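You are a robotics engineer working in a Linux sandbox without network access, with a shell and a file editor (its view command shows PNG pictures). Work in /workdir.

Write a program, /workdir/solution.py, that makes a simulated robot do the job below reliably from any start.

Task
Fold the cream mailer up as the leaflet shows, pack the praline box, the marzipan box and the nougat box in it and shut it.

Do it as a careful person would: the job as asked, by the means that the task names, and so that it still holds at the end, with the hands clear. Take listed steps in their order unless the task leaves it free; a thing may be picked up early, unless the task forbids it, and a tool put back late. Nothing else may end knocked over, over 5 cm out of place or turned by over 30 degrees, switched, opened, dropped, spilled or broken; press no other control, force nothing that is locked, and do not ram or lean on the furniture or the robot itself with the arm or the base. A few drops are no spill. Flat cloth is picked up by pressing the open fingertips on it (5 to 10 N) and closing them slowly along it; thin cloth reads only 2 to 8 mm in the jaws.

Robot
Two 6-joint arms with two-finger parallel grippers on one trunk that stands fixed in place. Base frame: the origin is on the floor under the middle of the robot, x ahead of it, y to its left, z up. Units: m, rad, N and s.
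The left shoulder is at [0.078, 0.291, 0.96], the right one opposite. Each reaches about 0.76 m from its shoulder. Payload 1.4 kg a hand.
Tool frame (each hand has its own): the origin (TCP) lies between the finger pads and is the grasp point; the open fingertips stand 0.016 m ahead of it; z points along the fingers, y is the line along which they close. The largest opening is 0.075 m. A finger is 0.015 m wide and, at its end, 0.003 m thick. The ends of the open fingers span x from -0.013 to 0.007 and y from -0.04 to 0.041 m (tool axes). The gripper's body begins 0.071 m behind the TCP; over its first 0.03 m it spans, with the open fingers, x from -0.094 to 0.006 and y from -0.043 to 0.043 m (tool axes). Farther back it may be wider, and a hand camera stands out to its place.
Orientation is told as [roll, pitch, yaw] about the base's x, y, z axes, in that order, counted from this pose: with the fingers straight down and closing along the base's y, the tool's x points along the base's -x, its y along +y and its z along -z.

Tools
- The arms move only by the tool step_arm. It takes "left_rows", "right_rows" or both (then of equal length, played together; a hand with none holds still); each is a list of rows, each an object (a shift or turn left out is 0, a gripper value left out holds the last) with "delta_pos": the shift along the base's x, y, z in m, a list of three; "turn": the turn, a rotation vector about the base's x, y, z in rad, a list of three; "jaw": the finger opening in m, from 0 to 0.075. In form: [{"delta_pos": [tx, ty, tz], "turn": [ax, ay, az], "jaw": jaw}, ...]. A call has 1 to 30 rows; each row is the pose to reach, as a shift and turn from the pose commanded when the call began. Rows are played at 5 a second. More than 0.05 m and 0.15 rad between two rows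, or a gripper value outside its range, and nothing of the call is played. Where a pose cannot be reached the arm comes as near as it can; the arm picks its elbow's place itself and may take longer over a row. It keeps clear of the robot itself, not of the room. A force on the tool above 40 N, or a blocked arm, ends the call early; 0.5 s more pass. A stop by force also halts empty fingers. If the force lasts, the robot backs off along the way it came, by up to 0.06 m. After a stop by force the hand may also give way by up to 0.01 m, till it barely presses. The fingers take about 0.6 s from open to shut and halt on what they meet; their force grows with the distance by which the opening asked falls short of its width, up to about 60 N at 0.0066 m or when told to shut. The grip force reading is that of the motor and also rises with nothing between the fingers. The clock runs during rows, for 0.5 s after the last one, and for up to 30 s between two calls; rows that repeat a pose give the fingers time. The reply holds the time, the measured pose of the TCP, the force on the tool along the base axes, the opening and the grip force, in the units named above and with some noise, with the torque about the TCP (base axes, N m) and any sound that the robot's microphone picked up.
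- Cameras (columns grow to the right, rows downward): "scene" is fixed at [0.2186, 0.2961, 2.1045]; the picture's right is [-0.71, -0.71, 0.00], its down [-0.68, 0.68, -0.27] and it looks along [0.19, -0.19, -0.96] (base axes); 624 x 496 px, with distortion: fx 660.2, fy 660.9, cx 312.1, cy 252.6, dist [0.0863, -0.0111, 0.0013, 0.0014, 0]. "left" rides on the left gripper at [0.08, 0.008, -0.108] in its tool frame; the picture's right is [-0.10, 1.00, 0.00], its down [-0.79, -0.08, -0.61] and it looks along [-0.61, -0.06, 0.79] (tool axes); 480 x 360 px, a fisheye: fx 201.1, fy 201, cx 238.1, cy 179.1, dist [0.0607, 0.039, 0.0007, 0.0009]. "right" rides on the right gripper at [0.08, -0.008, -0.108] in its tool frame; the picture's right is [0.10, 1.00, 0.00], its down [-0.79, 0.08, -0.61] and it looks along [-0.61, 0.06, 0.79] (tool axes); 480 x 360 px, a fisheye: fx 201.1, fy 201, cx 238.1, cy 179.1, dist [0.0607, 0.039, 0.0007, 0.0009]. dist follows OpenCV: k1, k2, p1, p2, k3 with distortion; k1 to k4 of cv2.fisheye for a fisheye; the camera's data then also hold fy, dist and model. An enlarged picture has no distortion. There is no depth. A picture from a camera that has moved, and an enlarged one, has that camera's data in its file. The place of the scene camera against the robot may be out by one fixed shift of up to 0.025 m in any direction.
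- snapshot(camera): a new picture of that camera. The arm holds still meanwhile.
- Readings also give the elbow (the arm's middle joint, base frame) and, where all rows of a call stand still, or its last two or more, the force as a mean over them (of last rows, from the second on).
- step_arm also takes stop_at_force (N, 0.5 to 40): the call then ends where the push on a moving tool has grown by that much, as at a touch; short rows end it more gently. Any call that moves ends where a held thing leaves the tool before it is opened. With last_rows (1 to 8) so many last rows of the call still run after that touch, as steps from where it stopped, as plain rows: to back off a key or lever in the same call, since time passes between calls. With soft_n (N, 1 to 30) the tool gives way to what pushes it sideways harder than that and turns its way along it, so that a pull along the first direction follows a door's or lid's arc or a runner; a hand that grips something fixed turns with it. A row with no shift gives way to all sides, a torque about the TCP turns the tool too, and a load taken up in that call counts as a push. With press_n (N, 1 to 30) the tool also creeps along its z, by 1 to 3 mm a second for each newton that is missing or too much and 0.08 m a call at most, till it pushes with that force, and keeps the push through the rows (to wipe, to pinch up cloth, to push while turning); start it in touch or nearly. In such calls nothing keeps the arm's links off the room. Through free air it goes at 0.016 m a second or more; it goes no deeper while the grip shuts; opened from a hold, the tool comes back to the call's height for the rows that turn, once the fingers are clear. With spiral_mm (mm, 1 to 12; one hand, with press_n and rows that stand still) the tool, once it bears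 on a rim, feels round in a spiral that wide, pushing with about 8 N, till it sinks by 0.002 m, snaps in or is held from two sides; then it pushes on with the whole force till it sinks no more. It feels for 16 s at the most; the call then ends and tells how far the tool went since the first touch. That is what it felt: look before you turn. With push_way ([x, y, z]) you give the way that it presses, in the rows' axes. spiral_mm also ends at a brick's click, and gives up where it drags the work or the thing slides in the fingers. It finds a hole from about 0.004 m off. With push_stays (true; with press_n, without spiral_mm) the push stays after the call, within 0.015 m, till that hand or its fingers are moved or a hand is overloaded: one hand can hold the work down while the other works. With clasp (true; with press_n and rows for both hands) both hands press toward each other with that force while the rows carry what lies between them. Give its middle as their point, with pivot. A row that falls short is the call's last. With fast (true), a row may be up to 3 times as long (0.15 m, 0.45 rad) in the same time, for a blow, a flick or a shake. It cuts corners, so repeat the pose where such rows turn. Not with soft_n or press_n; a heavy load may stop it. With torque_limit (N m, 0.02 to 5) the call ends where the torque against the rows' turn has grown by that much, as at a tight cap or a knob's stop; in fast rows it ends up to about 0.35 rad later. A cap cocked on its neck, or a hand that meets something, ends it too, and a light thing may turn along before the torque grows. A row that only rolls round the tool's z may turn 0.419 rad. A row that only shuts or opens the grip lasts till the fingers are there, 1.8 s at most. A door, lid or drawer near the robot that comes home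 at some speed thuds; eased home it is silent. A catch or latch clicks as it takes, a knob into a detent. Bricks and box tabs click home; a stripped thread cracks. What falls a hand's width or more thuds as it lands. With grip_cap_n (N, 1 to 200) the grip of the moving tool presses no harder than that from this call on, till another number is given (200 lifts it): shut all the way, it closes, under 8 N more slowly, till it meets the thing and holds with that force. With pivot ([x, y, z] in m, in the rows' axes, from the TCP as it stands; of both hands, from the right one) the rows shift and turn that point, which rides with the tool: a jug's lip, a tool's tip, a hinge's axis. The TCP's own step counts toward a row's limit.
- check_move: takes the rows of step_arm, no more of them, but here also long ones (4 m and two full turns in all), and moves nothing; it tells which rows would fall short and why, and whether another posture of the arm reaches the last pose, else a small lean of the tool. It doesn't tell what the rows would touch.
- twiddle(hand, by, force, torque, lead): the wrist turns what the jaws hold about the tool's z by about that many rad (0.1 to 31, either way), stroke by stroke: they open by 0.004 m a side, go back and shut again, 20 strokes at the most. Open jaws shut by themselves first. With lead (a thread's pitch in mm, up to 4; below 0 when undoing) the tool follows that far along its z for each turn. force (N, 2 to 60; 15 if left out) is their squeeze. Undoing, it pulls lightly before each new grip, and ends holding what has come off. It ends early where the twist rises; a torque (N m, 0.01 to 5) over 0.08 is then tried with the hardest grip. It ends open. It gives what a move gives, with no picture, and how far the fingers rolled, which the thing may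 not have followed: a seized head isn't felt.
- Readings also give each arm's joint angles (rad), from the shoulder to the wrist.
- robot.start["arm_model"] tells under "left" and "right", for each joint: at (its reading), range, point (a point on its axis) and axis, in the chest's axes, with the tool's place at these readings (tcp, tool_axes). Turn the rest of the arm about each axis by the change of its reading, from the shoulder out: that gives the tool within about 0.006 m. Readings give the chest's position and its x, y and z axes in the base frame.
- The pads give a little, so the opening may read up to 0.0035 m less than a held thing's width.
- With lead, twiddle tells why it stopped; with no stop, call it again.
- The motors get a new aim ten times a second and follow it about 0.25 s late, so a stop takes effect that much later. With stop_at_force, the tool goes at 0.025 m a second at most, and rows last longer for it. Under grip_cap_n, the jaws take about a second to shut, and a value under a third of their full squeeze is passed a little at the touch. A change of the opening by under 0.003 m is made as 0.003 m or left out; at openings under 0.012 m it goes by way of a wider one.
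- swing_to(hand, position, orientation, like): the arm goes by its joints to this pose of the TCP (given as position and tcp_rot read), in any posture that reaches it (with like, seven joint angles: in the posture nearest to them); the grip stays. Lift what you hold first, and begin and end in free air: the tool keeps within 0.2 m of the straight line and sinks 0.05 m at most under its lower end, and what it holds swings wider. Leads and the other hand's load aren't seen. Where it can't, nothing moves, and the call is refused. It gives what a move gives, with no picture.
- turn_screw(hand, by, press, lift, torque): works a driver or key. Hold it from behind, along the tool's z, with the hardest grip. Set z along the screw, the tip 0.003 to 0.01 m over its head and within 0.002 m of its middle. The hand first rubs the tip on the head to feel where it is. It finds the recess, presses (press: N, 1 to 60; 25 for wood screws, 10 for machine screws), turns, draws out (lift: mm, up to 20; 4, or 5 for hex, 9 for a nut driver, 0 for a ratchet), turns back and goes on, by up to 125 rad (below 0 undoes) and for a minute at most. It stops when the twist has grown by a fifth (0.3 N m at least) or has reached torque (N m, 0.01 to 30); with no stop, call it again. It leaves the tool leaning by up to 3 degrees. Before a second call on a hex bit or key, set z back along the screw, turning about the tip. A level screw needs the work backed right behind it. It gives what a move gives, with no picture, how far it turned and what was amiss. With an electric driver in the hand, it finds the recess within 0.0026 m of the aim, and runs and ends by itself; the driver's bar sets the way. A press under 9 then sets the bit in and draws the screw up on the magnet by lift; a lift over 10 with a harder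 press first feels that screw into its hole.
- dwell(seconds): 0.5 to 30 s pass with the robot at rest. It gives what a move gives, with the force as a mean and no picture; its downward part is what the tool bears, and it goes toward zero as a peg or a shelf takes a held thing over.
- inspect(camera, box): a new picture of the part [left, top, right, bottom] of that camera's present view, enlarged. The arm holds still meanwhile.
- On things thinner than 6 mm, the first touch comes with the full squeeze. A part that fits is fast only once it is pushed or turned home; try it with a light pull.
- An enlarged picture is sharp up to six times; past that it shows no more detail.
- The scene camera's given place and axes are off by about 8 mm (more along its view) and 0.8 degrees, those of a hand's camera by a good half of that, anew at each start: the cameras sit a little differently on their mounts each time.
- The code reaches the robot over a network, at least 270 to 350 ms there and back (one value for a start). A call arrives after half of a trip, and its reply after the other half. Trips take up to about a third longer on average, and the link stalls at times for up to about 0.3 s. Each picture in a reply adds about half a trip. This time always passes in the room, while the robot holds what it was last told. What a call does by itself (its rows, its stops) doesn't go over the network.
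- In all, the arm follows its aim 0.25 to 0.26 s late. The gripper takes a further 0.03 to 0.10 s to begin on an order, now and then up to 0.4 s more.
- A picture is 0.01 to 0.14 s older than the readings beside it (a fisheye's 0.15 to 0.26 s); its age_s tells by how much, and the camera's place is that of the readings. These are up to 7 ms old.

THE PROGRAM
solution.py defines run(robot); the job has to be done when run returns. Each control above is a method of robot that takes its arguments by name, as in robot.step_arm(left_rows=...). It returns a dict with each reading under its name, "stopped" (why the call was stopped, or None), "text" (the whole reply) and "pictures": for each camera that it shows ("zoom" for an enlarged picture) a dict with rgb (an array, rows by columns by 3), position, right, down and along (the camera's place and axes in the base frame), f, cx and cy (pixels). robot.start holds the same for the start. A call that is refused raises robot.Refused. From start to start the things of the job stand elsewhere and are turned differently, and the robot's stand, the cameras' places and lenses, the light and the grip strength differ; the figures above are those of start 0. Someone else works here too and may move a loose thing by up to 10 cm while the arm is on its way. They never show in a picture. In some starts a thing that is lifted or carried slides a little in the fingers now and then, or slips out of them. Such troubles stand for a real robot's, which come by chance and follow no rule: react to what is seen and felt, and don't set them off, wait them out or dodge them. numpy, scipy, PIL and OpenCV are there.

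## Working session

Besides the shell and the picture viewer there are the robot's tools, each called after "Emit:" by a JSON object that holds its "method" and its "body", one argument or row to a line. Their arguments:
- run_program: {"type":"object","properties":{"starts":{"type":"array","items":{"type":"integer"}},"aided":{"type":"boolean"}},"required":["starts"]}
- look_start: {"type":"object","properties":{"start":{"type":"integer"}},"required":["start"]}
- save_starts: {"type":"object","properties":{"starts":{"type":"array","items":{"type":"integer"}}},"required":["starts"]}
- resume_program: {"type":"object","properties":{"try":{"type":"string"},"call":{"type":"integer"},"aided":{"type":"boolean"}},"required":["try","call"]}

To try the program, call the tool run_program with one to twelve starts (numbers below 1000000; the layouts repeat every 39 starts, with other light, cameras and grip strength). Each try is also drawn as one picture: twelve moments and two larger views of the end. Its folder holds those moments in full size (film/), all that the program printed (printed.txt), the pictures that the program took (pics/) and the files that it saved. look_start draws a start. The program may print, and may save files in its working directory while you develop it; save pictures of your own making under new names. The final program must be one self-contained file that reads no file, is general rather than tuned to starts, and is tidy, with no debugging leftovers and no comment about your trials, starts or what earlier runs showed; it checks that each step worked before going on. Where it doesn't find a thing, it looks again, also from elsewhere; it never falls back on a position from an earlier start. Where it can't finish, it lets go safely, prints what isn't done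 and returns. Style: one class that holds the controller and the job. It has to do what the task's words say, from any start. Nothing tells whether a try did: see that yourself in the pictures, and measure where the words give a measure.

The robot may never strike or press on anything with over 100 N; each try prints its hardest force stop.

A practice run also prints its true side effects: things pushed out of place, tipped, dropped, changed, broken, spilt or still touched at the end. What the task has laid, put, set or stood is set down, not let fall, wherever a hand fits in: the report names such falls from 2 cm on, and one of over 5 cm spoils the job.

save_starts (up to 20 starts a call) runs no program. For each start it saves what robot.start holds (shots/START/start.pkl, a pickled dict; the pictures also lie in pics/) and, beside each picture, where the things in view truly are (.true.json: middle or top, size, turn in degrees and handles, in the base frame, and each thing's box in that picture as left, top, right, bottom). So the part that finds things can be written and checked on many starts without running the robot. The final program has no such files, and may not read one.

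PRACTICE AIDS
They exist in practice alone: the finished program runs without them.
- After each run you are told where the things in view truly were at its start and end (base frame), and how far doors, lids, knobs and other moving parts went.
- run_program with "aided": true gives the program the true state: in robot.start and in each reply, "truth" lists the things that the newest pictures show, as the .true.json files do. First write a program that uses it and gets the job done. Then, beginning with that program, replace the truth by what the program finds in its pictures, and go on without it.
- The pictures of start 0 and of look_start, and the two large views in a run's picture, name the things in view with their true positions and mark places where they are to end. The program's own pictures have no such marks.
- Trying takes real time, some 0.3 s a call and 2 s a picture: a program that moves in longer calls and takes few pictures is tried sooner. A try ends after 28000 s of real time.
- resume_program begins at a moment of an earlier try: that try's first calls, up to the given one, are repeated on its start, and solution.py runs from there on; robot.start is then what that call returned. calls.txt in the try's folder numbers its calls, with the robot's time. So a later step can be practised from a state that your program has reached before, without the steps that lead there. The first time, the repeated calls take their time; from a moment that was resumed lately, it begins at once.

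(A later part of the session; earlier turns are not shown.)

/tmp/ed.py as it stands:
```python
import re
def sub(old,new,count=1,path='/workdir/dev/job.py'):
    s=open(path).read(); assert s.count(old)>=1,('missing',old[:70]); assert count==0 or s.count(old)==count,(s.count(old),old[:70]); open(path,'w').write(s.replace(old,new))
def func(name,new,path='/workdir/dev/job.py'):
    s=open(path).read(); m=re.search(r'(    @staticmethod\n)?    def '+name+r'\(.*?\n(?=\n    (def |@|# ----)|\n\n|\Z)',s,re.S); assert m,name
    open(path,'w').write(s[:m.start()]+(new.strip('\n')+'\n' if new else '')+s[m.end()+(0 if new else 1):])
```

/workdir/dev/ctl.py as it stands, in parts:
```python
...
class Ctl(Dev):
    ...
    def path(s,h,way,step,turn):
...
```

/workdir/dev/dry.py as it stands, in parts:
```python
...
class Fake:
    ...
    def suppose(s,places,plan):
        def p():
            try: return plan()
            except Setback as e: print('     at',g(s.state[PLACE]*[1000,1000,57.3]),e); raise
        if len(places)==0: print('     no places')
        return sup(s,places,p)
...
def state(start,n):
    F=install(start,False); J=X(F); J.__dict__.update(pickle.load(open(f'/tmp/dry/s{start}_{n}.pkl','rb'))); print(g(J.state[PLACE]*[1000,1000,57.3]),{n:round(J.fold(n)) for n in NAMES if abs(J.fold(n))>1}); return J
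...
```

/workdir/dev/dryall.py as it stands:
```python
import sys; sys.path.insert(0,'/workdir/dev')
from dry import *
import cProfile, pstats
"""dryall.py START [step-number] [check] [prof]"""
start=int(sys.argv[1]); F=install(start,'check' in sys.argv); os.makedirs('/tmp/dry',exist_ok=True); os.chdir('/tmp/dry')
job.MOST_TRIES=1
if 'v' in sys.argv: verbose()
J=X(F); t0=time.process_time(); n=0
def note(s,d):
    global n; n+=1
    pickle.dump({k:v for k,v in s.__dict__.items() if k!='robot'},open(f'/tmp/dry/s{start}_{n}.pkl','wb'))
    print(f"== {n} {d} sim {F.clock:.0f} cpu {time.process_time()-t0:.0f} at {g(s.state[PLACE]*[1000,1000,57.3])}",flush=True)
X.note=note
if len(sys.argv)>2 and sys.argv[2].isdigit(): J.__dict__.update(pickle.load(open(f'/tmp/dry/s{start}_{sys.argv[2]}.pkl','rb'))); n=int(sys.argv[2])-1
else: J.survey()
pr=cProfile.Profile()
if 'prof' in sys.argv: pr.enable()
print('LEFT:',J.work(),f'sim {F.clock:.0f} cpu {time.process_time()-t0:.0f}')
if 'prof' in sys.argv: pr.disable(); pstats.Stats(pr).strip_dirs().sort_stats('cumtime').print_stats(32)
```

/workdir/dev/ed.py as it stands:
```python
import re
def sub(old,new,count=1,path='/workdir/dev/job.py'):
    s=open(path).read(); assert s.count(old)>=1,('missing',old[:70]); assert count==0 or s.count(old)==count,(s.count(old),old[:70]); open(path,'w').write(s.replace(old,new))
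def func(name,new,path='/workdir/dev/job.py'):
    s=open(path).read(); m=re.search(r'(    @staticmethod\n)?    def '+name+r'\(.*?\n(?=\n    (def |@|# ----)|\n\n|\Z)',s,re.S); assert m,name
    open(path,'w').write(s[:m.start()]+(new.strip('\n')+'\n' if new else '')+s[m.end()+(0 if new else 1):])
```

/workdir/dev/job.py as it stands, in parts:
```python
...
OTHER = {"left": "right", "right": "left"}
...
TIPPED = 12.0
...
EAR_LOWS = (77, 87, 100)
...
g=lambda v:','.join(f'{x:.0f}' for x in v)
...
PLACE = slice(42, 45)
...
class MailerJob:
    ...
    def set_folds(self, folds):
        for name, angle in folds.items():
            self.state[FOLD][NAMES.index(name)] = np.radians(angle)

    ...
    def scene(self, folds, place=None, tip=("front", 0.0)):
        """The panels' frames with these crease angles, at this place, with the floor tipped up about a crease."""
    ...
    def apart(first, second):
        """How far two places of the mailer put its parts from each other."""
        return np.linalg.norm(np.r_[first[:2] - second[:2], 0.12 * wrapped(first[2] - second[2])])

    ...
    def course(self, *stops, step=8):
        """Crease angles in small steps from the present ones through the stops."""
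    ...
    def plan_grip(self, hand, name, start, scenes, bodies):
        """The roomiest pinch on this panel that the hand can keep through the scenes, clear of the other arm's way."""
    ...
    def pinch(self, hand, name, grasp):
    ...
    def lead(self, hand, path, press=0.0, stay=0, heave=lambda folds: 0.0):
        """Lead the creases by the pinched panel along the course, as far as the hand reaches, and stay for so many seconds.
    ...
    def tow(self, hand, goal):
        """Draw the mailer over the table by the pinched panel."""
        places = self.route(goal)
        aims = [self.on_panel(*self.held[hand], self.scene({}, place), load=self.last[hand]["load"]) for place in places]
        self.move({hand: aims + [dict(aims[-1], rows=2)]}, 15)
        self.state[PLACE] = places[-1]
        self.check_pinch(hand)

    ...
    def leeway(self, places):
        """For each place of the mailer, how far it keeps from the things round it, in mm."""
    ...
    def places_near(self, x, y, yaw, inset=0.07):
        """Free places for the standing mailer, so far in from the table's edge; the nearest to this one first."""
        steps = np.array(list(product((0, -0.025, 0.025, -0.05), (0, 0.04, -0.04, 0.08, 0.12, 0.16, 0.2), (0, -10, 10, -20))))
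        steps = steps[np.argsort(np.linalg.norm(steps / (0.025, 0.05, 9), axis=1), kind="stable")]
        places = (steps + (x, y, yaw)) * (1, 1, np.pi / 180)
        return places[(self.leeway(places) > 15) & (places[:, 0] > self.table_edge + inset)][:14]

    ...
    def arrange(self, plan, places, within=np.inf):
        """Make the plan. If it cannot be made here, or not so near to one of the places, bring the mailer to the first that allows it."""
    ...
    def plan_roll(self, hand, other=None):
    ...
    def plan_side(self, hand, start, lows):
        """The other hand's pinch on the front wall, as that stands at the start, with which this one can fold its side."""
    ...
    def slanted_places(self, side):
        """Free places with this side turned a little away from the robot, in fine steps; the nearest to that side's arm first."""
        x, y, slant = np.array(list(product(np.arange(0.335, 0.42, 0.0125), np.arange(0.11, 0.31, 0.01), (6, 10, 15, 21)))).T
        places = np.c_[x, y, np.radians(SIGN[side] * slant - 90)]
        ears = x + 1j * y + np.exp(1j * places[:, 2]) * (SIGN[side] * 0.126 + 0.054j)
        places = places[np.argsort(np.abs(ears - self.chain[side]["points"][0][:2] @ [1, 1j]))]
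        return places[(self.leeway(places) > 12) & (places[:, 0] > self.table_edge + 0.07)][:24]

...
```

```bash
cd /workdir && sed -i "s/J.__dict__.update(pickle.load(open(f'\/tmp\/dry\/s{start}_{sys.argv\[2\]}.pkl','rb'))); n=/J.__dict__.update(pickle.load(open(f'\/tmp\/dry\/s{start}_{sys.argv[2]}.pkl','rb'))); J.tries.clear(); n=/" dev/dryall.py; grep -n "tries.clear" dev/dryall.py | cut -c1-80; export OMP_NUM_THREADS=1; (timeout 550 python3 dev/dryall.py 22 4 > /tmp/o22.txt 2>&1 &); timeout 550 python3 dev/dryall.py 2 4 2>&1 | grep -v "^#\|^  " | cut -c1-150; grep -v "^#\|^  " /tmp/o22.txt | cut -c1-150
```

```text
14:if len(sys.argv)>2 and sys.argv[2].isdigit(): J.__dict__.update(pickle.load(o
== 4 holding the front wall for the right side sim 4 cpu 0 at 420,280,-92
Setback in holding the front wall for the right side: the hands find no place where they can work on the mailer.
LEFT: holding the front wall for the right side sim 7 cpu 24
== 4 holding the front wall for the right side sim 4 cpu 0 at 420,280,-92
```

```bash
cd /workdir && export OMP_NUM_THREADS=1; cat > /tmp/s5.py <<'EOF'
import sys; sys.path.insert(0,'/workdir/dev')
from dry import *
import time
s=int(sys.argv[1]); J=state(s,4)
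def plan():
    try: J.plan_side('right',J.scene({}),EAR_LOWS); return 'OK'
    except Setback as e: return str(e)
for p in J.slanted_places('right'):
    t=time.time(); print(np.round(p*[1000,1000,57.3]),round(J.leeway(p[None])[0]),J.suppose([p],plan)[1],round(time.time()-t,1),flush=True)
EOF
python3 /tmp/s5.py 2; grep -v "^#\|^  " /tmp/o22.txt | cut -c1-150
```

```text
420,280,-92 {'front': 61, 'back': 91, 'lid': -31, 'right back ear': -38, 'right wing': -2, 'left back ear': -38}
[335. 270. -84.] 15 the left hand cannot take the front 0.6
[348. 270. -84.] 14 the left hand cannot take the front 0.6
[335. 280. -84.] 21 the right hand cannot roll its side up 0.6
[335. 270. -80.] 14 the left hand cannot take the front 0.6
[360. 270. -84.] 12 the left hand cannot take the front 0.6
[348. 280. -84.] 21 the right hand cannot roll its side up 0.6
[335. 290. -84.] 28 the right hand cannot roll its side up 0.6
[348. 270. -80.] 13 the left hand cannot take the front 0.6
[335. 280. -80.] 20 the right hand cannot roll its side up 0.5
[360. 280. -84.] 20 the right hand cannot roll its side up 0.5
[348. 290. -84.] 28 the right hand cannot roll its side up 0.6
[335. 300. -84.] 34 the right hand cannot roll its side up 0.6
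[348. 280. -80.] 20 the left hand cannot take the front 0.5
[360. 270. -80.] 13 the right hand cannot roll its side up 0.5
[335. 290. -80.] 27 the right hand cannot roll its side up 0.5
[335. 280. -75.] 19 the right hand cannot roll its side up 0.5
[360. 290. -84.] 27 the right hand cannot roll its side up 0.5
[373. 280. -84.] 18 the right hand cannot roll its side up 0.5
[348. 300. -84.] 34 the right hand cannot roll its side up 0.6
[360. 280. -80.] 19 the left hand cannot take the front 0.5
[348. 290. -80.] 26 the right hand cannot roll its side up 0.5
[335. 300. -80.] 34 the right hand cannot roll its side up 0.6
[348. 280. -75.] 16 the left hand cannot take the front 0.6
[335. 290. -75.] 27 the right hand cannot roll its side up 0.5
== 4 holding the front wall for the right side sim 4 cpu 0 at 420,280,-92
Setback in holding the front wall for the right side: the hands find no place where they can work on the mailer.
LEFT: holding the front wall for the right side sim 7 cpu 29
```

```bash
cd /workdir && export OMP_NUM_THREADS=1; cat > /tmp/s6.py <<'EOF'
import sys; sys.path.insert(0,'/workdir/dev')
from dry import *
import time
s=int(sys.argv[1]); J=state(s,4)
W=np.array(eval(sys.argv[2]))*[1e-3,1e-3,np.pi/180]
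def plan(start):
    try:
        J.set_folds({"front": 88})
        scenes = [J.scene({}), J.scene({}, tip=("left outer", TIPPED))]
        gr=J.plan_grip('left', "front", start, scenes, J.plan_roll('right')[1]); return g(gr[0]*1000)+' '+g(100*gr[1][:,2])+' '+g(100*gr[1][:,0])
    except Setback as e: return '-'
for x in (360,380,400,420,440,460):
  for y in (270,290):
    o=[]
    for yaw in (-92,-83,-75,-65):
        p=np.array([x,y,yaw])*[1e-3,1e-3,np.pi/180]; start=J.scene({},p)
        o.append(f"{yaw}({J.leeway(p[None])[0]:.0f}) {J.suppose([W],lambda:plan(start))[1]}")
    print(x,y,' | '.join(o),flush=True)
EOF
python3 /tmp/s6.py 2 '(348,272,-83)' > /tmp/o2.txt & python3 /tmp/s6.py 22 '(355,260,-83)'; wait; cat /tmp/o2.txt
```

```text
420,280,-92 {'front': 61, 'back': 91, 'lid': -31, 'right back ear': -38, 'right wing': -2, 'left back ear': -38}
360 270 -92(34) - | -83(32) - | -75(32) - | -65(38) -
360 290 -92(54) - | -83(52) - | -75(52) - | -65(58) -
380 270 -92(34) - | -83(32) - | -75(32) - | -65(38) -
380 290 -92(54) - | -83(52) - | -75(52) - | -65(58) -
400 270 -92(34) - | -83(32) - | -75(32) - | -65(38) -
400 290 -92(54) - | -83(52) - | -75(52) - | -65(58) -
420 270 -92(34) - | -83(32) - | -75(32) - | -65(38) -
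420 290 -92(54) - | -83(52) -62,-99,0 38,92,0 -92,38,0 | -75(48) - | -65(46) -
440 270 -92(34) - | -83(32) -62,-99,0 38,92,0 -92,38,0 | -75(28) - | -65(26) -
440 290 -92(37) - | -83(33) -62,-99,0 38,92,0 -92,38,0 | -75(28) -62,-99,0 38,92,0 -92,38,0 | -65(26) -
460 270 -92(17) - | -83(13) -62,-99,0 38,92,0 -92,38,0 | -75(8) -62,-99,0 38,92,0 -92,38,0 | -65(6) -
460 290 -92(17) - | -83(13) -62,-99,0 38,92,0 -92,38,0 | -75(8) -62,-99,0 38,92,0 -92,38,0 | -65(6) -62,-99,0 38,92,0 -92,38,0
420,280,-92 {'front': 61, 'back': 91, 'lid': -31, 'right back ear': -38, 'right wing': -2, 'left back ear': -38}
360 270 -92(9) - | -83(12) - | -75(7) - | -65(33) -
360 290 -92(24) - | -83(25) - | -75(20) - | -65(49) -
380 270 -92(13) - | -83(8) - | -75(18) - | -65(47) -
380 290 -92(26) - | -83(23) - | -75(33) - | -65(62) -
400 270 -92(9) - | -83(10) - | -75(31) - | -65(60) -
400 290 -92(24) - | -83(26) - | -75(46) - | -65(75) -
420 270 -92(13) - | -83(24) - | -75(44) - | -65(73) -
420 290 -92(28) - | -83(39) -62,-99,0 38,92,0 -92,38,0 | -75(59) - | -65(88) -
440 270 -92(18) - | -83(37) -62,-99,0 38,92,0 -92,38,0 | -75(57) - | -65(86) -
440 290 -92(33) - | -83(52) -62,-99,0 38,92,0 -92,38,0 | -75(72) -62,-99,0 38,92,0 -92,38,0 | -65(101) -
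460 270 -92(31) - | -83(50) -62,-99,0 38,92,0 -92,38,0 | -75(70) -62,-99,0 38,92,0 -92,38,0 | -65(99) -
460 290 -92(46) - | -83(65) -62,-99,0 38,92,0 -92,38,0 | -75(86) -62,-99,0 38,92,0 -92,38,0 | -65(100) -62,-99,0 38,92,0 -92,38,0
```

```bash
cd /workdir && cat > /tmp/e3.py <<'EOF'
import sys; sys.path.insert(0,'/workdir/dev')
from ed import *
func('take_front','''
    def take_front(self, side):
        """Hold the front wall upright with the other hand, and draw the mailer to a place where this side can be folded."""
        def plan(places, lows):
            start = self.scene({})
            return self.suppose(places, lambda: self.plan_side(side, start, lows))

        hand, usual = OTHER[side], [*self.places_near(0.395, 0.11, -90), self.state[PLACE].copy()]
        try:
            place, grasp = plan(usual, EAR_LOWS[:1])
        except Setback:
            goal = self.suppose(usual + list(self.slanted_places(side)), lambda: self.plan_side(side, self.scene({"front": 88}), EAR_LOWS))[0]
            place, grasp = self.arrange(lambda: plan([goal], EAR_LOWS), lambda: self.places_near(0.44, goal[1], np.degrees(goal[2])))
        print('side', place * [1000, 1000, 57.3], grasp[0] * 1000, grasp[1][:, 2])
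        self.pinch(hand, "front", grasp)
        if self.apart(place, self.state[PLACE]) > 0.008:
            self.lead(hand, self.course({"front": 88}), 1)
            self.tow(hand, place)
        self.lead(hand, self.course({"front": 88}), 8)
''')
EOF
python3 /tmp/e3.py; export OMP_NUM_THREADS=1; (timeout 550 python3 dev/dryall.py 22 4 > /tmp/o22.txt 2>&1 &); timeout 550 python3 dev/dryall.py 2 4 2>&1 | grep -v "^#\|^  " | cut -c1-150; sleep 10; grep -v "^#\|^  " /tmp/o22.txt | cut -c1-150
```

```text
== 4 holding the front wall for the right side sim 4 cpu 0 at 420,280,-92
side [347.5 270.  -84. ] [-61.5 -99.4   0. ] [0.4 0.9 0. ]
== 5 turning the right front ear in sim 59 cpu 30 at 348,270,-84
swing right front ear 77 64,-19,75 62,-37,69 78,-18,60 79,0,62 79,0,62 79,0,62 78,18,60 78,18,60
== 6 turning the right back ear in sim 89 cpu 32 at 348,270,-84
swing right back ear 77 91,-0,41 91,-0,41 91,-0,41 91,-0,41 78,-18,60 76,-35,54 76,-35,54 62,-37,69 46,-39,80 46,-39,80
== 7 rolling the right side up sim 127 cpu 34 at 348,270,-84
swing back 77 91,-0,41 91,16,39
roll (-15, -22, 36)
== 8 pressing the right side home sim 195 cpu 35 at 348,270,-84
== 9 holding the front wall for the left side sim 205 cpu 35 at 348,270,-84
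side [395. 150. -90.] [  43.3 -101.8    0. ] [-0.6  0.8  0. ]
== 10 turning the left front ear in sim 226 cpu 39 at 395,150,-90
swing left front ear 77 -46,-39,80 -46,-39,80 -64,-19,75 -64,-19,75 -64,0,77 -64,19,75 -64,19,75 -64,19,75
== 11 turning the left back ear in sim 254 cpu 41 at 395,150,-90
swing left back ear 77 -47,-0,88 -47,20,86 -47,20,86 -64,19,75 -64,-0,77 -64,-0,77 -64,-0,77 -64,-0,77 -47,-20,86 -46,-39,80
== 12 rolling the left side up sim 287 cpu 43 at 395,150,-90
roll (-15, -15, 20)
== 13 pressing the left side home sim 330 cpu 43 at 395,150,-90
== 14 packing the praline box sim 340 cpu 43 at 395,150,-90
praline box (0, 27, 0, 0) (9, 24)
moved 0,0,0
moved 0,0,0
== 15 packing the marzipan box sim 394 cpu 44 at 395,150,-90
marzipan box (0, 27, 0, 0) (0, 27)
moved 0,0,0
moved 0,0,0
== 16 packing the nougat box sim 447 cpu 44 at 395,150,-90
nougat box (0, 27, 0, 0) (-12, 34)
moved 0,0,0
moved 0,0,0
== 17 folding the tuck sim 500 cpu 45 at 395,150,-90
flaps lid -18 [ 68. 169.   0.] [-1.  -0.2  0. ]
swing tuck 77 -26,-21,94 0,-21,98 -0,-21,98 -0,-21,98 -0,-21,98 -0,-21,98 -0,-21,98
swing left wing 77 -78,-18,60 -91,-16,39 -91,-16,39 -76,-35,54 -76,-35,54 -76,-35,54 -73,-53,43 -67,-70,26
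== 18 folding the right wing sim 583 cpu 55 at 395,150,-90
flaps tuck -29.000000000000004 [-22.5 259.9   0. ] [ 0.1 -1.   0. ]
swing right wing 77 91,16,39 91,16,39 91,16,39 79,-0,62 64,-19,75 64,-19,75 62,-37,69 60,-57,57
== 19 shutting the lid sim 639 cpu 61 at 395,150,-90
shut left (-12, 90, -20) (50, 178) 34,-0,94 47,-87,-17
LEFT: None sim 728 cpu 61
== 4 holding the front wall for the right side sim 4 cpu 0 at 420,280,-92
side [370. 270. -80.] [-61.5 -99.4   0. ] [0.4 0.9 0. ]
== 5 turning the right front ear in sim 59 cpu 32 at 370,270,-80
swing right front ear 77 46,-39,80 46,-39,80 64,-19,75 64,-19,75 64,0,77 64,-0,77 64,19,75 64,19,75
== 6 turning the right back ear in sim 85 cpu 34 at 370,270,-80
swing right back ear 100 64,-19,75 64,0,77 64,-0,77 64,-0,77 64,-19,75 64,-19,75 64,-19,75 64,-19,75 62,-37,69 60,-57,57
== 7 rolling the right side up sim 120 cpu 39 at 370,270,-80
swing back 77 88,-32,34 91,0,41
roll (-5, -29, 28)
== 8 pressing the right side home sim 188 cpu 40 at 370,270,-80
== 9 holding the front wall for the left side sim 198 cpu 40 at 370,270,-80
side [395. 150. -90.] [  43.3 -101.8    0. ] [-0.6  0.8  0. ]
== 10 turning the left front ear in sim 219 cpu 44 at 395,150,-90
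swing left front ear 77 -46,-39,80 -46,-39,80 -64,-19,75 -64,-19,75 -64,0,77 -64,19,75 -64,19,75 -64,19,75
== 11 turning the left back ear in sim 247 cpu 46 at 395,150,-90
swing left back ear 77 -47,-0,88 -47,20,86 -47,20,86 -64,19,75 -64,-0,77 -64,-0,77 -64,-0,77 -64,-0,77 -47,-20,86 -46,-39,80
== 12 rolling the left side up sim 279 cpu 48 at 395,150,-90
roll (-15, -15, 20)
== 13 pressing the left side home sim 323 cpu 48 at 395,150,-90
== 14 packing the praline box sim 333 cpu 48 at 395,150,-90
praline box (0, 34, 0, 0) (9, 34)
moved 0,0,0
moved 0,0,0
== 15 packing the marzipan box sim 384 cpu 49 at 395,150,-90
marzipan box (0, 27, 0, 0) (0, 27)
moved 0,0,0
moved 0,0,0
== 16 packing the nougat box sim 438 cpu 49 at 395,150,-90
nougat box (0, 27, 0, 0) (-12, 34)
moved 0,0,0
moved 0,0,0
== 17 folding the tuck sim 490 cpu 50 at 395,150,-90
flaps lid -18 [ 68. 169.   0.] [-1.  -0.2  0. ]
swing tuck 77 -26,-21,94 0,-21,98 -0,-21,98 -0,-21,98 -0,-21,98 -0,-21,98 -0,-21,98
swing left wing 77 -78,-18,60 -91,-16,39 -91,-16,39 -76,-35,54 -76,-35,54 -76,-35,54 -73,-53,43 -67,-70,26
== 18 folding the right wing sim 573 cpu 60 at 395,150,-90
flaps tuck -29.000000000000004 [-22.5 259.9   0. ] [ 0.1 -1.   0. ]
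swing right wing 77 91,16,39 91,16,39 91,16,39 79,-0,62 64,-19,75 64,-19,75 62,-37,69 60,-57,57
== 19 shutting the lid sim 628 cpu 65 at 395,150,-90
shut left (-12, 90, -20) (50, 178) 34,-0,94 47,-87,-17
LEFT: None sim 717 cpu 66
```

```bash
cd /workdir && cp dev/job.py dev/job_ctx21a.py && rm -f dev/resume.txt; python3 dev/build.py && cat dev/build.py | head -40
```

```text
"""self-contained dev solution: job.py + logging subclass"""
job=open('/workdir/dev/job.py').read(); exp=open('/workdir/dev/exp.py').read()
exp=exp.replace("sys.path.insert(0,'/workdir/dev')\n",'').replace('from job import *\n','').replace('import job\n','')
tail='''
def run(robot):
    global MOST_TRIES
    cv2.setNumThreads(1); out=sys.stdout; sys.stdout=open('out.txt','w',buffering=1); MOST_TRIES=4; X.limit=%d
    try:
        if 'arm_model' not in robot.start or robot.start.get('clock',1)>0.5:
            spec=open('/workdir/dev/resume.txt').read().split('\\n')
            name,call=spec[0].split(); J=X(robot,(name,int(call))); J.tries=Counter(); X.limit=1e9; exec('\\n'.join(spec[1:]))
            print('LEFT',J.work())
        else:
            J=X(robot); J.do()
        print('END',J.reading['clock'])
    except SystemExit: print('CUT')
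    except Exception:
        import traceback; traceback.print_exc(file=sys.stdout)
    sys.stdout=out
'''
import sys
open('/workdir/solution.py','w').write('import os\nos.environ["OMP_NUM_THREADS"]="1"\n'+job+'\n\n'+exp+tail%(int(sys.argv[1]) if len(sys.argv)>1 else 1900))
```

Emit:
{"method": "run_program", "body": {
  "starts": [1,2,4,6,8,10,11,13,14,16,24,28],
  "aided": true
}}

```text
start 1: the program ran to its end; ended at 1485 s after 477 calls; force stops 0; side effects: none; picture: runs/070_start1/film.png
truly, at the start (base frame, m): cream mailer middle [0.374, 0.106, 0.721], turned -78.0 degrees; praline box middle [0.468, -0.292, 0.739], turned 157.0 degrees; cream mailer inside top [0.378, 0.107, 0.723], turned -78.0 degrees; marzipan box middle [0.397, -0.261, 0.738], turned 157.0 degrees; nougat box middle [0.325, -0.231, 0.738], turned 157.0 degrees; cream mailer front wall middle [0.291, 0.089, 0.721], turned to 0.0 degrees (shut 90.0, open 0.0); cream mailer left front ear middle [0.27, 0.196, 0.721], turned to -0.0 degrees (shut 90.0, open 0.0); cream mailer left outer wall middle [0.35, 0.224, 0.721], turned to -0.0 degrees (shut 90.0, open 0.0); treats board middle [0.397, -0.261, 0.725], turned 157.0 degrees; cream mailer right front ear middle [0.314, -0.017, 0.721], turned to -0.0 degrees (shut 90.0, open 0.0); cream mailer back wall middle [0.458, 0.123, 0.721], turned to -0.0 degrees (shut 90.0, open 0.0); cream mailer right outer wall middle [0.399, -0.011, 0.721], turned to -0.0 degrees (shut 90.0, open 0.0); cream mailer left wall top middle [0.343, 0.258, 0.721], turned to 0.0 degrees (shut 90.0, open 0.0); cream mailer left back ear middle [0.435, 0.23, 0.721], turned to 0.0 degrees (shut 90.0, open 0.0); cream mailer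 right wall top middle [0.406, -0.046, 0.721], turned to 0.0 degrees (shut 90.0, open 0.0); cream mailer left inner wall middle [0.336, 0.291, 0.721], turned to 0.0 degrees (shut 90.0, open 0.0)
truly, at the end (base frame, m): cream mailer right wall top middle [0.407, 0.043, 0.785], turned to 82.6 degrees (shut 90.0, open 0.0); cream mailer left wall top middle [0.412, 0.213, 0.785], turned to 81.8 degrees (shut 90.0, open 0.0); cream mailer right lid wing middle [0.408, 0.05, 0.759], turned to 89.1 degrees (shut 90.0, open 0.0); cream mailer right outer wall middle [0.407, 0.039, 0.753], turned to 89.6 degrees (shut 90.0, open 0.0); cream mailer right inner wall middle [0.407, 0.046, 0.754], turned to 96.7 degrees (shut 90.0, open 0.0); cream mailer left lid wing middle [0.413, 0.203, 0.759], turned to 93.3 degrees (shut 90.0, open 0.0); cream mailer left outer wall middle [0.412, 0.216, 0.753], turned to 89.6 degrees (shut 90.0, open 0.0); cream mailer left inner wall middle [0.412, 0.209, 0.755], turned to 97.5 degrees (shut 90.0, open 0.0); cream mailer lid middle [0.41, 0.128, 0.782], turned to 91.5 degrees (shut 90.0, open 0.0); cream mailer front wall middle [0.355, 0.129, 0.753], turned to 89.4 degrees (shut 90.0, open 0.0); treats board middle [0.397, -0.261, 0.725], turned 157.0 degrees
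truly, parts that move: cream mailer front wall turns from 90 (shut) to 0 (open) degrees: 0 at the start, 0 to 123.7 on the way, 89.4 at the end; cream mailer left front ear turns from 90 (shut) to 0 (open) degrees: -0 at the start, -0 to 157.2 on the way, 89.5 at the end; cream mailer left outer wall turns from 90 (shut) to 0 (open) degrees: -0 at the start, -0 to 90.4 on the way, 89.6 at the end; cream mailer right front ear turns from 90 (shut) to 0 (open) degrees: -0 at the start, -0 to 153.1 on the way, 89.5 at the end; cream mailer back wall turns from 90 (shut) to 0 (open) degrees: -0 at the start, -0 to 158.6 on the way, 91 at the end; cream mailer right outer wall turns from 90 (shut) to 0 (open) degrees: -0 at the start, -0 to 90.4 on the way, 89.6 at the end; cream mailer left wall top turns from 90 (shut) to 0 (open) degrees: 0 at the start, -0.1 to 98.1 on the way, 81.8 at the end; cream mailer left back ear turns from 90 (shut) to 0 (open) degrees: 0 at the start, -70.4 to 161.6 on the way, 89.5 at the end

start 2: the program ran to its end; ended at 508 s after 165 calls; force stops 0; side effects: none; picture: runs/070_start2/film.png
truly, at the start (base frame, m): cream mailer middle [0.453, 0.248, 0.721], turned -25.0 degrees; praline box middle [0.364, -0.043, 0.739], turned -41.0 degrees; cream mailer inside top [0.454, 0.251, 0.723], turned -25.0 degrees; marzipan box middle [0.422, -0.095, 0.738], turned -41.0 degrees; nougat box middle [0.481, -0.146, 0.738], turned -41.0 degrees; cream mailer left front ear middle [0.319, 0.217, 0.721], turned to -0.0 degrees (shut 90.0, open 0.0); cream mailer front wall middle [0.417, 0.171, 0.721], turned to 0.0 degrees (shut 90.0, open 0.0); cream mailer left outer wall middle [0.344, 0.298, 0.721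], turned to -0.0 degrees (shut 90.0, open 0.0); cream mailer left wall top middle [0.312, 0.313, 0.721], turned to 0.0 degrees (shut 90.0, open 0.0); cream mailer left inner wall middle [0.281, 0.328, 0.721], turned to 0.0 degrees (shut 90.0, open 0.0); cream mailer left back ear middle [0.389, 0.37, 0.721], turned to 0.0 degrees (shut 90.0, open 0.0); cream mailer right front ear middle [0.516, 0.126, 0.721], turned to -0.0 degrees (shut 90.0, open 0.0); cream mailer back wall middle [0.489, 0.325, 0.721], turned to -0.0 degrees (shut 90.0, open 0.0); cream mailer right outer wall middle [0.561, 0.197, 0.721], turned to -0.0 degrees (shut 90.0, open 0.0); cream mailer right wall top middle [0.593, 0.182, 0.721], turned to 0.0 degrees (shut 90.0, open 0.0); cream mailer right back ear middle [0.587, 0.278, 0.721], turned to 0.0 degrees (shut 90.0, open 0.0)
truly, at the end (base frame, m): cream mailer middle [0.351, 0.234, 0.722], turned -107.0 degrees; praline box middle [0.364, -0.043, 0.739], turned -41.0 degrees; cream mailer inside top [0.354, 0.233, 0.723], turned -107.0 degrees; marzipan box middle [0.422, -0.095, 0.738], turned -41.0 degrees; nougat box middle [0.481, -0.146, 0.738], turned -41.0 degrees; cream mailer right inner wall middle [0.295, 0.053, 0.722], turned to 0.0 degrees (shut 90.0, open 0.0); cream mailer right wall top middle [0.305, 0.086, 0.722], turned to 0.1 degrees (shut 90.0, open 0.0); cream mailer left front ear middle [0.302, 0.363, 0.722], turned to 0.0 degrees (shut 90.0, open 0.0); cream mailer left wall top middle [0.396, 0.382, 0.722], turned to 0.1 degrees (shut 90.0, open 0.0); cream mailer left outer wall middle [0.386, 0.349, 0.722], turned to 0.0 degrees (shut 90.0, open 0.0); cream mailer right outer wall middle [0.316, 0.119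, 0.722], turned to 0.0 degrees (shut 90.0, open 0.0); cream mailer left inner wall middle [0.406, 0.415, 0.722], turned to 0.0 degrees (shut 90.0, open 0.0); cream mailer right back ear middle [0.399, 0.105, 0.722], turned to 0.1 degrees (shut 90.0, open 0.0); cream mailer right lid wing middle [0.486, 0.096, 0.738], turned to 47.1 degrees (shut 90.0, open 0.0); cream mailer left back ear middle [0.463, 0.313, 0.722], turned to 0.1 degrees (shut 90.0, open 0.0); cream mailer right front ear middle [0.238, 0.155, 0.722], turned to 0.1 degrees (shut 90.0, open 0.0)
truly, parts that move: cream mailer left front ear turns from 90 (shut) to 0 (open) degrees: -0 at the start, -0 to -0 on the way, 0 at the end; cream mailer front wall turns from 90 (shut) to 0 (open) degrees: 0 at the start, 0 to 0 on the way, 0 at the end; cream mailer left outer wall turns from 90 (shut) to 0 (open) degrees: -0 at the start, -0 to -0 on the way, 0 at the end; cream mailer left wall top turns from 90 (shut) to 0 (open) degrees: 0 at the start, 0 to 0.1 on the way, 0.1 at the end; cream mailer left inner wall turns from 90 (shut) to 0 (open) degrees: 0 at the start, 0 to 0 on the way, 0 at the end; cream mailer left back ear turns from 90 (shut) to 0 (open) degrees: 0 at the start, 0 to 0.1 on the way, 0.1 at the end; cream mailer right front ear turns from 90 (shut) to 0 (open) degrees: -0 at the start, -0 to 0.1 on the way, 0.1 at the end; cream mailer back wall turns from 90 (shut) to 0 (open) degrees: -0 at the start, -0 to -0 on the way, -0 at the end

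start 4: the program ran to its end; ended at 1484 s after 527 calls; force stops 0; side effects: none; picture: runs/070_start4/film.png
truly, at the start (base frame, m): cream mailer middle [0.373, 0.062, 0.721], turned -87.0 degrees; praline box middle [0.372, -0.365, 0.739], turned 49.0 degrees; cream mailer inside top [0.377, 0.062, 0.723], turned -87.0 degrees; marzipan box middle [0.424, -0.307, 0.738], turned 49.0 degrees; nougat box middle [0.475, -0.248, 0.738], turned 49.0 degrees; cream mailer front wall middle [0.288, 0.057, 0.721], turned to 0.0 degrees (shut 90.0, open 0.0); cream mailer right front ear middle [0.295, -0.052, 0.721], turned to -0.0 degrees (shut 90.0, open 0.0); treats board middle [0.424, -0.307, 0.725], turned 49.0 degrees; cream mailer right outer wall middle [0.38, -0.058, 0.721], turned to -0.0 degrees (shut 90.0, open 0.0); cream mailer left front ear middle [0.283, 0.166, 0.721], turned to -0.0 degrees (shut 90.0, open 0.0); cream mailer right inner wall middle [0.384, -0.127, 0.721], turned to 0.0 degrees (shut 90.0, open 0.0); cream mailer right wall top middle [0.382, -0.093, 0.721], turned to 0.0 degrees (shut 90.0, open 0.0); cream mailer left outer wall middle [0.366, 0.182, 0.721], turned to -0.0 degrees (shut 90.0, open 0.0); cream mailer back wall middle [0.459, 0.067, 0.721], turned to -0.0 degrees (shut 90.0, open 0.0); cream mailer right back ear middle [0.463, -0.042, 0.721], turned to 0.0 degrees (shut 90.0, open 0.0); cream mailer left wall top middle [0.364, 0.216, 0.721], turned to 0.0 degrees (shut 90.0, open 0.0)
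truly, at the end (base frame, m): cream mailer left wall top middle [0.4, 0.2, 0.785], turned to 81.1 degrees (shut 90.0, open 0.0); cream mailer right wall top middle [0.408, 0.029, 0.785], turned to 79.3 degrees (shut 90.0, open 0.0); cream mailer left lid wing middle [0.401, 0.192, 0.759], turned to 89.1 degrees (shut 90.0, open 0.0); cream mailer left outer wall middle [0.4, 0.203, 0.753], turned to 89.6 degrees (shut 90.0, open 0.0); cream mailer left inner wall middle [0.4, 0.196, 0.755], turned to 98.1 degrees (shut 90.0, open 0.0); cream mailer right outer wall middle [0.408, 0.026, 0.753], turned to 89.7 degrees (shut 90.0, open 0.0); cream mailer right inner wall middle [0.407, 0.033, 0.755], turned to 100.0 degrees (shut 90.0, open 0.0); cream mailer lid middle [0.404, 0.115, 0.782], turned to 91.3 degrees (shut 90.0, open 0.0); cream mailer front wall middle [0.349, 0.112, 0.753], turned to 89.2 degrees (shut 90.0, open 0.0); cream mailer tuck flap middle [0.352, 0.112, 0.752], turned to 88.3 degrees (shut 90.0, open 0.0); treats board middle [0.424, -0.307, 0.725], turned 49.0 degrees
truly, parts that move: cream mailer front wall turns from 90 (shut) to 0 (open) degrees: 0 at the start, 0 to 110.4 on the way, 89.2 at the end; cream mailer right front ear turns from 90 (shut) to 0 (open) degrees: -0 at the start, -0 to 156.3 on the way, 89.5 at the end; cream mailer right outer wall turns from 90 (shut) to 0 (open) degrees: -0 at the start, -0 to 90.4 on the way, 89.7 at the end; cream mailer left front ear turns from 90 (shut) to 0 (open) degrees: -0 at the start, -0 to 157.9 on the way, 89.5 at the end; cream mailer right inner wall turns from 90 (shut) to 0 (open) degrees: 0 at the start, 0 to 109.8 on the way, 100 at the end; cream mailer right wall top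 turns from 90 (shut) to 0 (open) degrees: 0 at the start, 0 to 80.4 on the way, 79.3 at the end; cream mailer left outer wall turns from 90 (shut) to 0 (open) degrees: -0 at the start, -0 to 90.4 on the way, 89.6 at the end; cream mailer back wall turns from 90 (shut) to 0 (open) degrees: -0 at the start, -0 to 158.9 on the way, 91.2 at the end

start 6: the program ran to its end; ended at 1193 s after 324 calls; force stops 1, the hardest at 40 N; side effects: none; picture: runs/070_start6/film.png
truly, at the start (base frame, m): cream mailer middle [0.441, 0.096, 0.721], turned -92.0 degrees; praline box middle [0.659, -0.315, 0.739], turned 122.0 degrees; cream mailer inside top [0.445, 0.096, 0.723], turned -92.0 degrees; marzipan box middle [0.618, -0.249, 0.738], turned 122.0 degrees; nougat box middle [0.577, -0.182, 0.738], turned 122.0 degrees; cream mailer front wall middle [0.356, 0.098, 0.721], turned to 0.0 degrees (shut 90.0, open 0.0); cream mailer right front ear middle [0.354, -0.011, 0.721], turned to -0.0 degrees (shut 90.0, open 0.0); cream mailer left front ear middle [0.36, 0.207, 0.721], turned to -0.0 degrees (shut 90.0, open 0.0); cream mailer right outer wall middle [0.437, -0.024, 0.721], turned to -0.0 degrees (shut 90.0, open 0.0); cream mailer left outer wall middle [0.444, 0.216, 0.721], turned to -0.0 degrees (shut 90.0, open 0.0); cream mailer right wall top middle [0.436, -0.059, 0.721], turned to 0.0 degrees (shut 90.0, open 0.0); cream mailer left wall top middle [0.445, 0.251, 0.721], turned to 0.0 degrees (shut 90.0, open 0.0); cream mailer right inner wall middle [0.435, -0.093, 0.721], turned to 0.0 degrees (shut 90.0, open 0.0); cream mailer left inner wall middle [0.446, 0.285, 0.721], turned to 0.0 degrees (shut 90.0, open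 0.0); cream mailer back wall middle [0.527, 0.093, 0.721], turned to -0.0 degrees (shut 90.0, open 0.0); cream mailer right back ear middle [0.522, -0.015, 0.721], turned to 0.0 degrees (shut 90.0, open 0.0)
truly, at the end (base frame, m): cream mailer middle [0.309, 0.183, 0.722], turned -95.0 degrees; praline box middle [0.659, -0.315, 0.739], turned 122.0 degrees; cream mailer inside top [0.313, 0.183, 0.723], turned -95.0 degrees; marzipan box middle [0.618, -0.249, 0.738], turned 122.0 degrees; nougat box middle [0.577, -0.182, 0.738], turned 122.0 degrees; cream mailer right wall top middle [0.295, 0.029, 0.722], turned to -0.1 degrees (shut 90.0, open 0.0); cream mailer right inner wall middle [0.292, -0.005, 0.722], turned to 0.1 degrees (shut 90.0, open 0.0); cream mailer right outer wall middle [0.298, 0.064, 0.722], turned to 0.0 degrees (shut 90.0, open 0.0); cream mailer left inner wall middle [0.325, 0.372, 0.722], turned to 0.4 degrees (shut 90.0, open 0.0); cream mailer left wall top middle [0.322, 0.338, 0.722], turned to 0.4 degrees (shut 90.0, open 0.0); cream mailer right back ear middle [0.383, 0.068, 0.722], turned to 1.0 degrees (shut 90.0, open 0.0); cream mailer left outer wall middle [0.319, 0.303, 0.722], turned to -0.0 degrees (shut 90.0, open 0.0); cream mailer right front ear middle [0.216, 0.083, 0.721], turned to -0.0 degrees (shut 90.0, open 0.0); cream mailer left front ear middle [0.235, 0.299, 0.722], turned to 0.9 degrees (shut 90.0, open 0.0); cream mailer right lid wing middle [0.466, 0.074, 0.746], turned to 38.8 degrees (shut 90.0, open 0.0); cream mailer left back ear middle [0.402, 0.284, 0.722], turned to 0.0 degrees (shut 90.0, open 0.0)
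truly, parts that move: cream mailer front wall turns from 90 (shut) to 0 (open) degrees: 0 at the start, -0.7 to 0 on the way, -0.3 at the end; cream mailer right front ear turns from 90 (shut) to 0 (open) degrees: -0 at the start, -0 to 0.1 on the way, -0 at the end; cream mailer left front ear turns from 90 (shut) to 0 (open) degrees: -0 at the start, -0 to 1.1 on the way, 0.9 at the end; cream mailer right outer wall turns from 90 (shut) to 0 (open) degrees: -0 at the start, -9.8 to 1.1 on the way, 0 at the end; cream mailer left outer wall turns from 90 (shut) to 0 (open) degrees: -0 at the start, -0 to 0.9 on the way, -0 at the end; cream mailer right wall top turns from 90 (shut) to 0 (open) degrees: 0 at the start, -0.8 to 0.4 on the way, -0.1 at the end; cream mailer left wall top turns from 90 (shut) to 0 (open) degrees: 0 at the start, -0.1 to 0.7 on the way, 0.4 at the end; cream mailer right inner wall turns from 90 (shut) to 0 (open) degrees: 0 at the start, -0.9 to 0.3 on the way, 0.1 at the end

start 8: the program ran to its end; ended at 557 s after 158 calls; force stops 0; side effects: none; picture: runs/070_start8/film.png
truly, at the start (base frame, m): cream mailer middle [0.441, 0.087, 0.721], turned -48.0 degrees; praline box middle [0.576, -0.196, 0.739], turned -156.0 degrees; cream mailer inside top [0.444, 0.09, 0.723], turned -48.0 degrees; marzipan box middle [0.505, -0.228, 0.738], turned -156.0 degrees; nougat box middle [0.434, -0.26, 0.738], turned -156.0 degrees; cream mailer left front ear middle [0.306, 0.111, 0.721], turned to -0.0 degrees (shut 90.0, open 0.0); cream mailer front wall middle [0.378, 0.03, 0.721], turned to 0.0 degrees (shut 90.0, open 0.0); cream mailer left outer wall middle [0.36, 0.176, 0.721], turned to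 -0.0 degrees (shut 90.0, open 0.0); cream mailer left wall top middle [0.337, 0.202, 0.721], turned to -0.0 degrees (shut 90.0, open 0.0); treats board middle [0.505, -0.228, 0.725], turned -156.0 degrees; cream mailer left inner wall middle [0.314, 0.227, 0.721], turned to 0.0 degrees (shut 90.0, open 0.0); cream mailer left back ear middle [0.43, 0.224, 0.721], turned to 0.0 degrees (shut 90.0, open 0.0); cream mailer back wall middle [0.505, 0.145, 0.721], turned to -0.0 degrees (shut 90.0, open 0.0); cream mailer right front ear middle [0.453, -0.05, 0.721], turned to -0.0 degrees (shut 90.0, open 0.0); cream mailer right outer wall middle [0.522, -0.001, 0.721], turned to -0.0 degrees (shut 90.0, open 0.0); cream mailer right wall top middle [0.546, -0.027, 0.721], turned to 0.0 degrees (shut 90.0, open 0.0)
truly, at the end (base frame, m): cream mailer middle [0.41, 0.182, 0.722], turned -84.0 degrees; praline box middle [0.576, -0.196, 0.739], turned -156.0 degrees; cream mailer inside top [0.414, 0.183, 0.723], turned -84.0 degrees; marzipan box middle [0.505, -0.228, 0.738], turned -156.0 degrees; nougat box middle [0.434, -0.26, 0.738], turned -156.0 degrees; cream mailer left lid wing middle [0.478, 0.29, 0.835], turned to -1.3 degrees (shut 90.0, open 0.0); cream mailer right lid wing middle [0.499, 0.091, 0.835], turned to 2.6 degrees (shut 90.0, open 0.0); cream mailer tuck flap middle [0.509, 0.193, 0.912], turned to 0.1 degrees (shut 90.0, open 0.0); cream mailer lid middle [0.489, 0.191, 0.834], turned to -4.2 degrees (shut 90.0, open 0.0); cream mailer right front ear middle [0.339, 0.065, 0.73], turned to 0.0 degrees (shut 90.0, open 0.0); cream mailer left back ear middle [0.472, 0.293, 0.749], turned to -37.1 degrees (shut 90.0, open 0.0); cream mailer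 left inner wall middle [0.389, 0.37, 0.723], turned to 0.1 degrees (shut 90.0, open 0.0); cream mailer left wall top middle [0.393, 0.336, 0.722], turned to -0.1 degrees (shut 90.0, open 0.0); cream mailer left outer wall middle [0.397, 0.302, 0.722], turned to 0.5 degrees (shut 90.0, open 0.0); cream mailer right wall top middle [0.426, 0.028, 0.722], turned to -0.1 degrees (shut 90.0, open 0.0); cream mailer right inner wall middle [0.43, -0.006, 0.722], turned to 0.1 degrees (shut 90.0, open 0.0)
truly, parts that move: cream mailer left front ear turns from 90 (shut) to 0 (open) degrees: -0 at the start, -0 to 4.8 on the way, 1.3 at the end; cream mailer front wall turns from 90 (shut) to 0 (open) degrees: 0 at the start, 0 to 60.2 on the way, 17.3 at the end; cream mailer left outer wall turns from 90 (shut) to 0 (open) degrees: -0 at the start, -0 to 6.5 on the way, 0.5 at the end; cream mailer left wall top turns from 90 (shut) to 0 (open) degrees: -0 at the start, -0.1 to 0.2 on the way, -0.1 at the end; cream mailer left inner wall turns from 90 (shut) to 0 (open) degrees: 0 at the start, 0 to 0.1 on the way, 0.1 at the end; cream mailer left back ear turns from 90 (shut) to 0 (open) degrees: 0 at the start, -64.3 to 0.1 on the way, -37.1 at the end; cream mailer back wall turns from 90 (shut) to 0 (open) degrees: -0 at the start, -0 to 156.7 on the way, 79.1 at the end; cream mailer right front ear turns from 90 (shut) to 0 (open) degrees: -0 at the start, -0 to -0 on the way, 0 at the end

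start 10: the program ran to its end; ended at 553 s after 210 calls; force stops 1, the hardest at 40 N; side effects: none; picture: runs/070_start10/film.png
truly, at the start (base frame, m): cream mailer middle [0.426, 0.111, 0.721], turned -84.0 degrees; praline box middle [0.409, -0.207, 0.739], turned -39.0 degrees; cream mailer inside top [0.43, 0.111, 0.723], turned -84.0 degrees; marzipan box middle [0.47, -0.255, 0.738], turned -39.0 degrees; nougat box middle [0.531, -0.304, 0.738], turned -39.0 degrees; cream mailer front wall middle [0.341, 0.102, 0.721], turned to 0.0 degrees (shut 90.0, open 0.0); cream mailer right front ear middle [0.353, -0.006, 0.721], turned to -0.0 degrees (shut 90.0, open 0.0); cream mailer right outer wall middle [0.438, -0.009, 0.721], turned to -0.0 degrees (shut 90.0, open 0.0); cream mailer left front ear middle [0.332, 0.21, 0.721], turned to -0.0 degrees (shut 90.0, open 0.0); cream mailer right wall top middle [0.441, -0.044, 0.721], turned to 0.0 degrees (shut 90.0, open 0.0); cream mailer right inner wall middle [0.445, -0.078, 0.721], turned to 0.0 degrees (shut 90.0, open 0.0); cream mailer left outer wall middle [0.414, 0.23, 0.721], turned to -0.0 degrees (shut 90.0, open 0.0); cream mailer back wall middle [0.511, 0.119, 0.721], turned to -0.0 degrees (shut 90.0, open 0.0); cream mailer right back ear middle [0.521, 0.011, 0.721], turned to 0.0 degrees (shut 90.0, open 0.0); cream mailer left wall top middle [0.411, 0.265, 0.721], turned to 0.0 degrees (shut 90.0, open 0.0); cream mailer left back ear middle [0.499, 0.227, 0.721], turned to 0.0 degrees (shut 90.0, open 0.0)
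truly, at the end (base frame, m): cream mailer middle [0.328, 0.204, 0.721], turned -110.0 degrees; praline box middle [0.409, -0.207, 0.739], turned -39.0 degrees; cream mailer inside top [0.332, 0.203, 0.723], turned -110.0 degrees; marzipan box middle [0.47, -0.255, 0.738], turned -39.0 degrees; nougat box middle [0.531, -0.304, 0.738], turned -39.0 degrees; cream mailer right lid wing middle [0.433, 0.06, 0.788], turned to 19.3 degrees (shut 90.0, open 0.0); cream mailer left front ear middle [0.287, 0.335, 0.722], turned to 0.4 degrees (shut 90.0, open 0.0); cream mailer right back ear middle [0.365, 0.074, 0.737], turned to 0.0 degrees (shut 90.0, open 0.0); cream mailer right inner wall middle [0.262, 0.027, 0.722], turned to 0.0 degrees (shut 90.0, open 0.0); cream mailer right wall top middle [0.274, 0.059, 0.722], turned to -0.0 degrees (shut 90.0, open 0.0); cream mailer left outer wall middle [0.37, 0.317, 0.722], turned to 0.1 degrees (shut 90.0, open 0.0); cream mailer right outer wall middle [0.286, 0.092, 0.722], turned to 0.1 degrees (shut 90.0, open 0.0); cream mailer left wall top middle [0.382, 0.349, 0.722], turned to -0.1 degrees (shut 90.0, open 0.0); cream mailer left inner wall middle [0.394, 0.381, 0.722], turned to 0.1 degrees (shut 90.0, open 0.0); cream mailer front wall middle [0.248, 0.234, 0.722], turned to 1.0 degrees (shut 90.0, open 0.0); cream mailer left back ear middle [0.441, 0.278, 0.737], turned to 0.0 degrees (shut 90.0, open 0.0)
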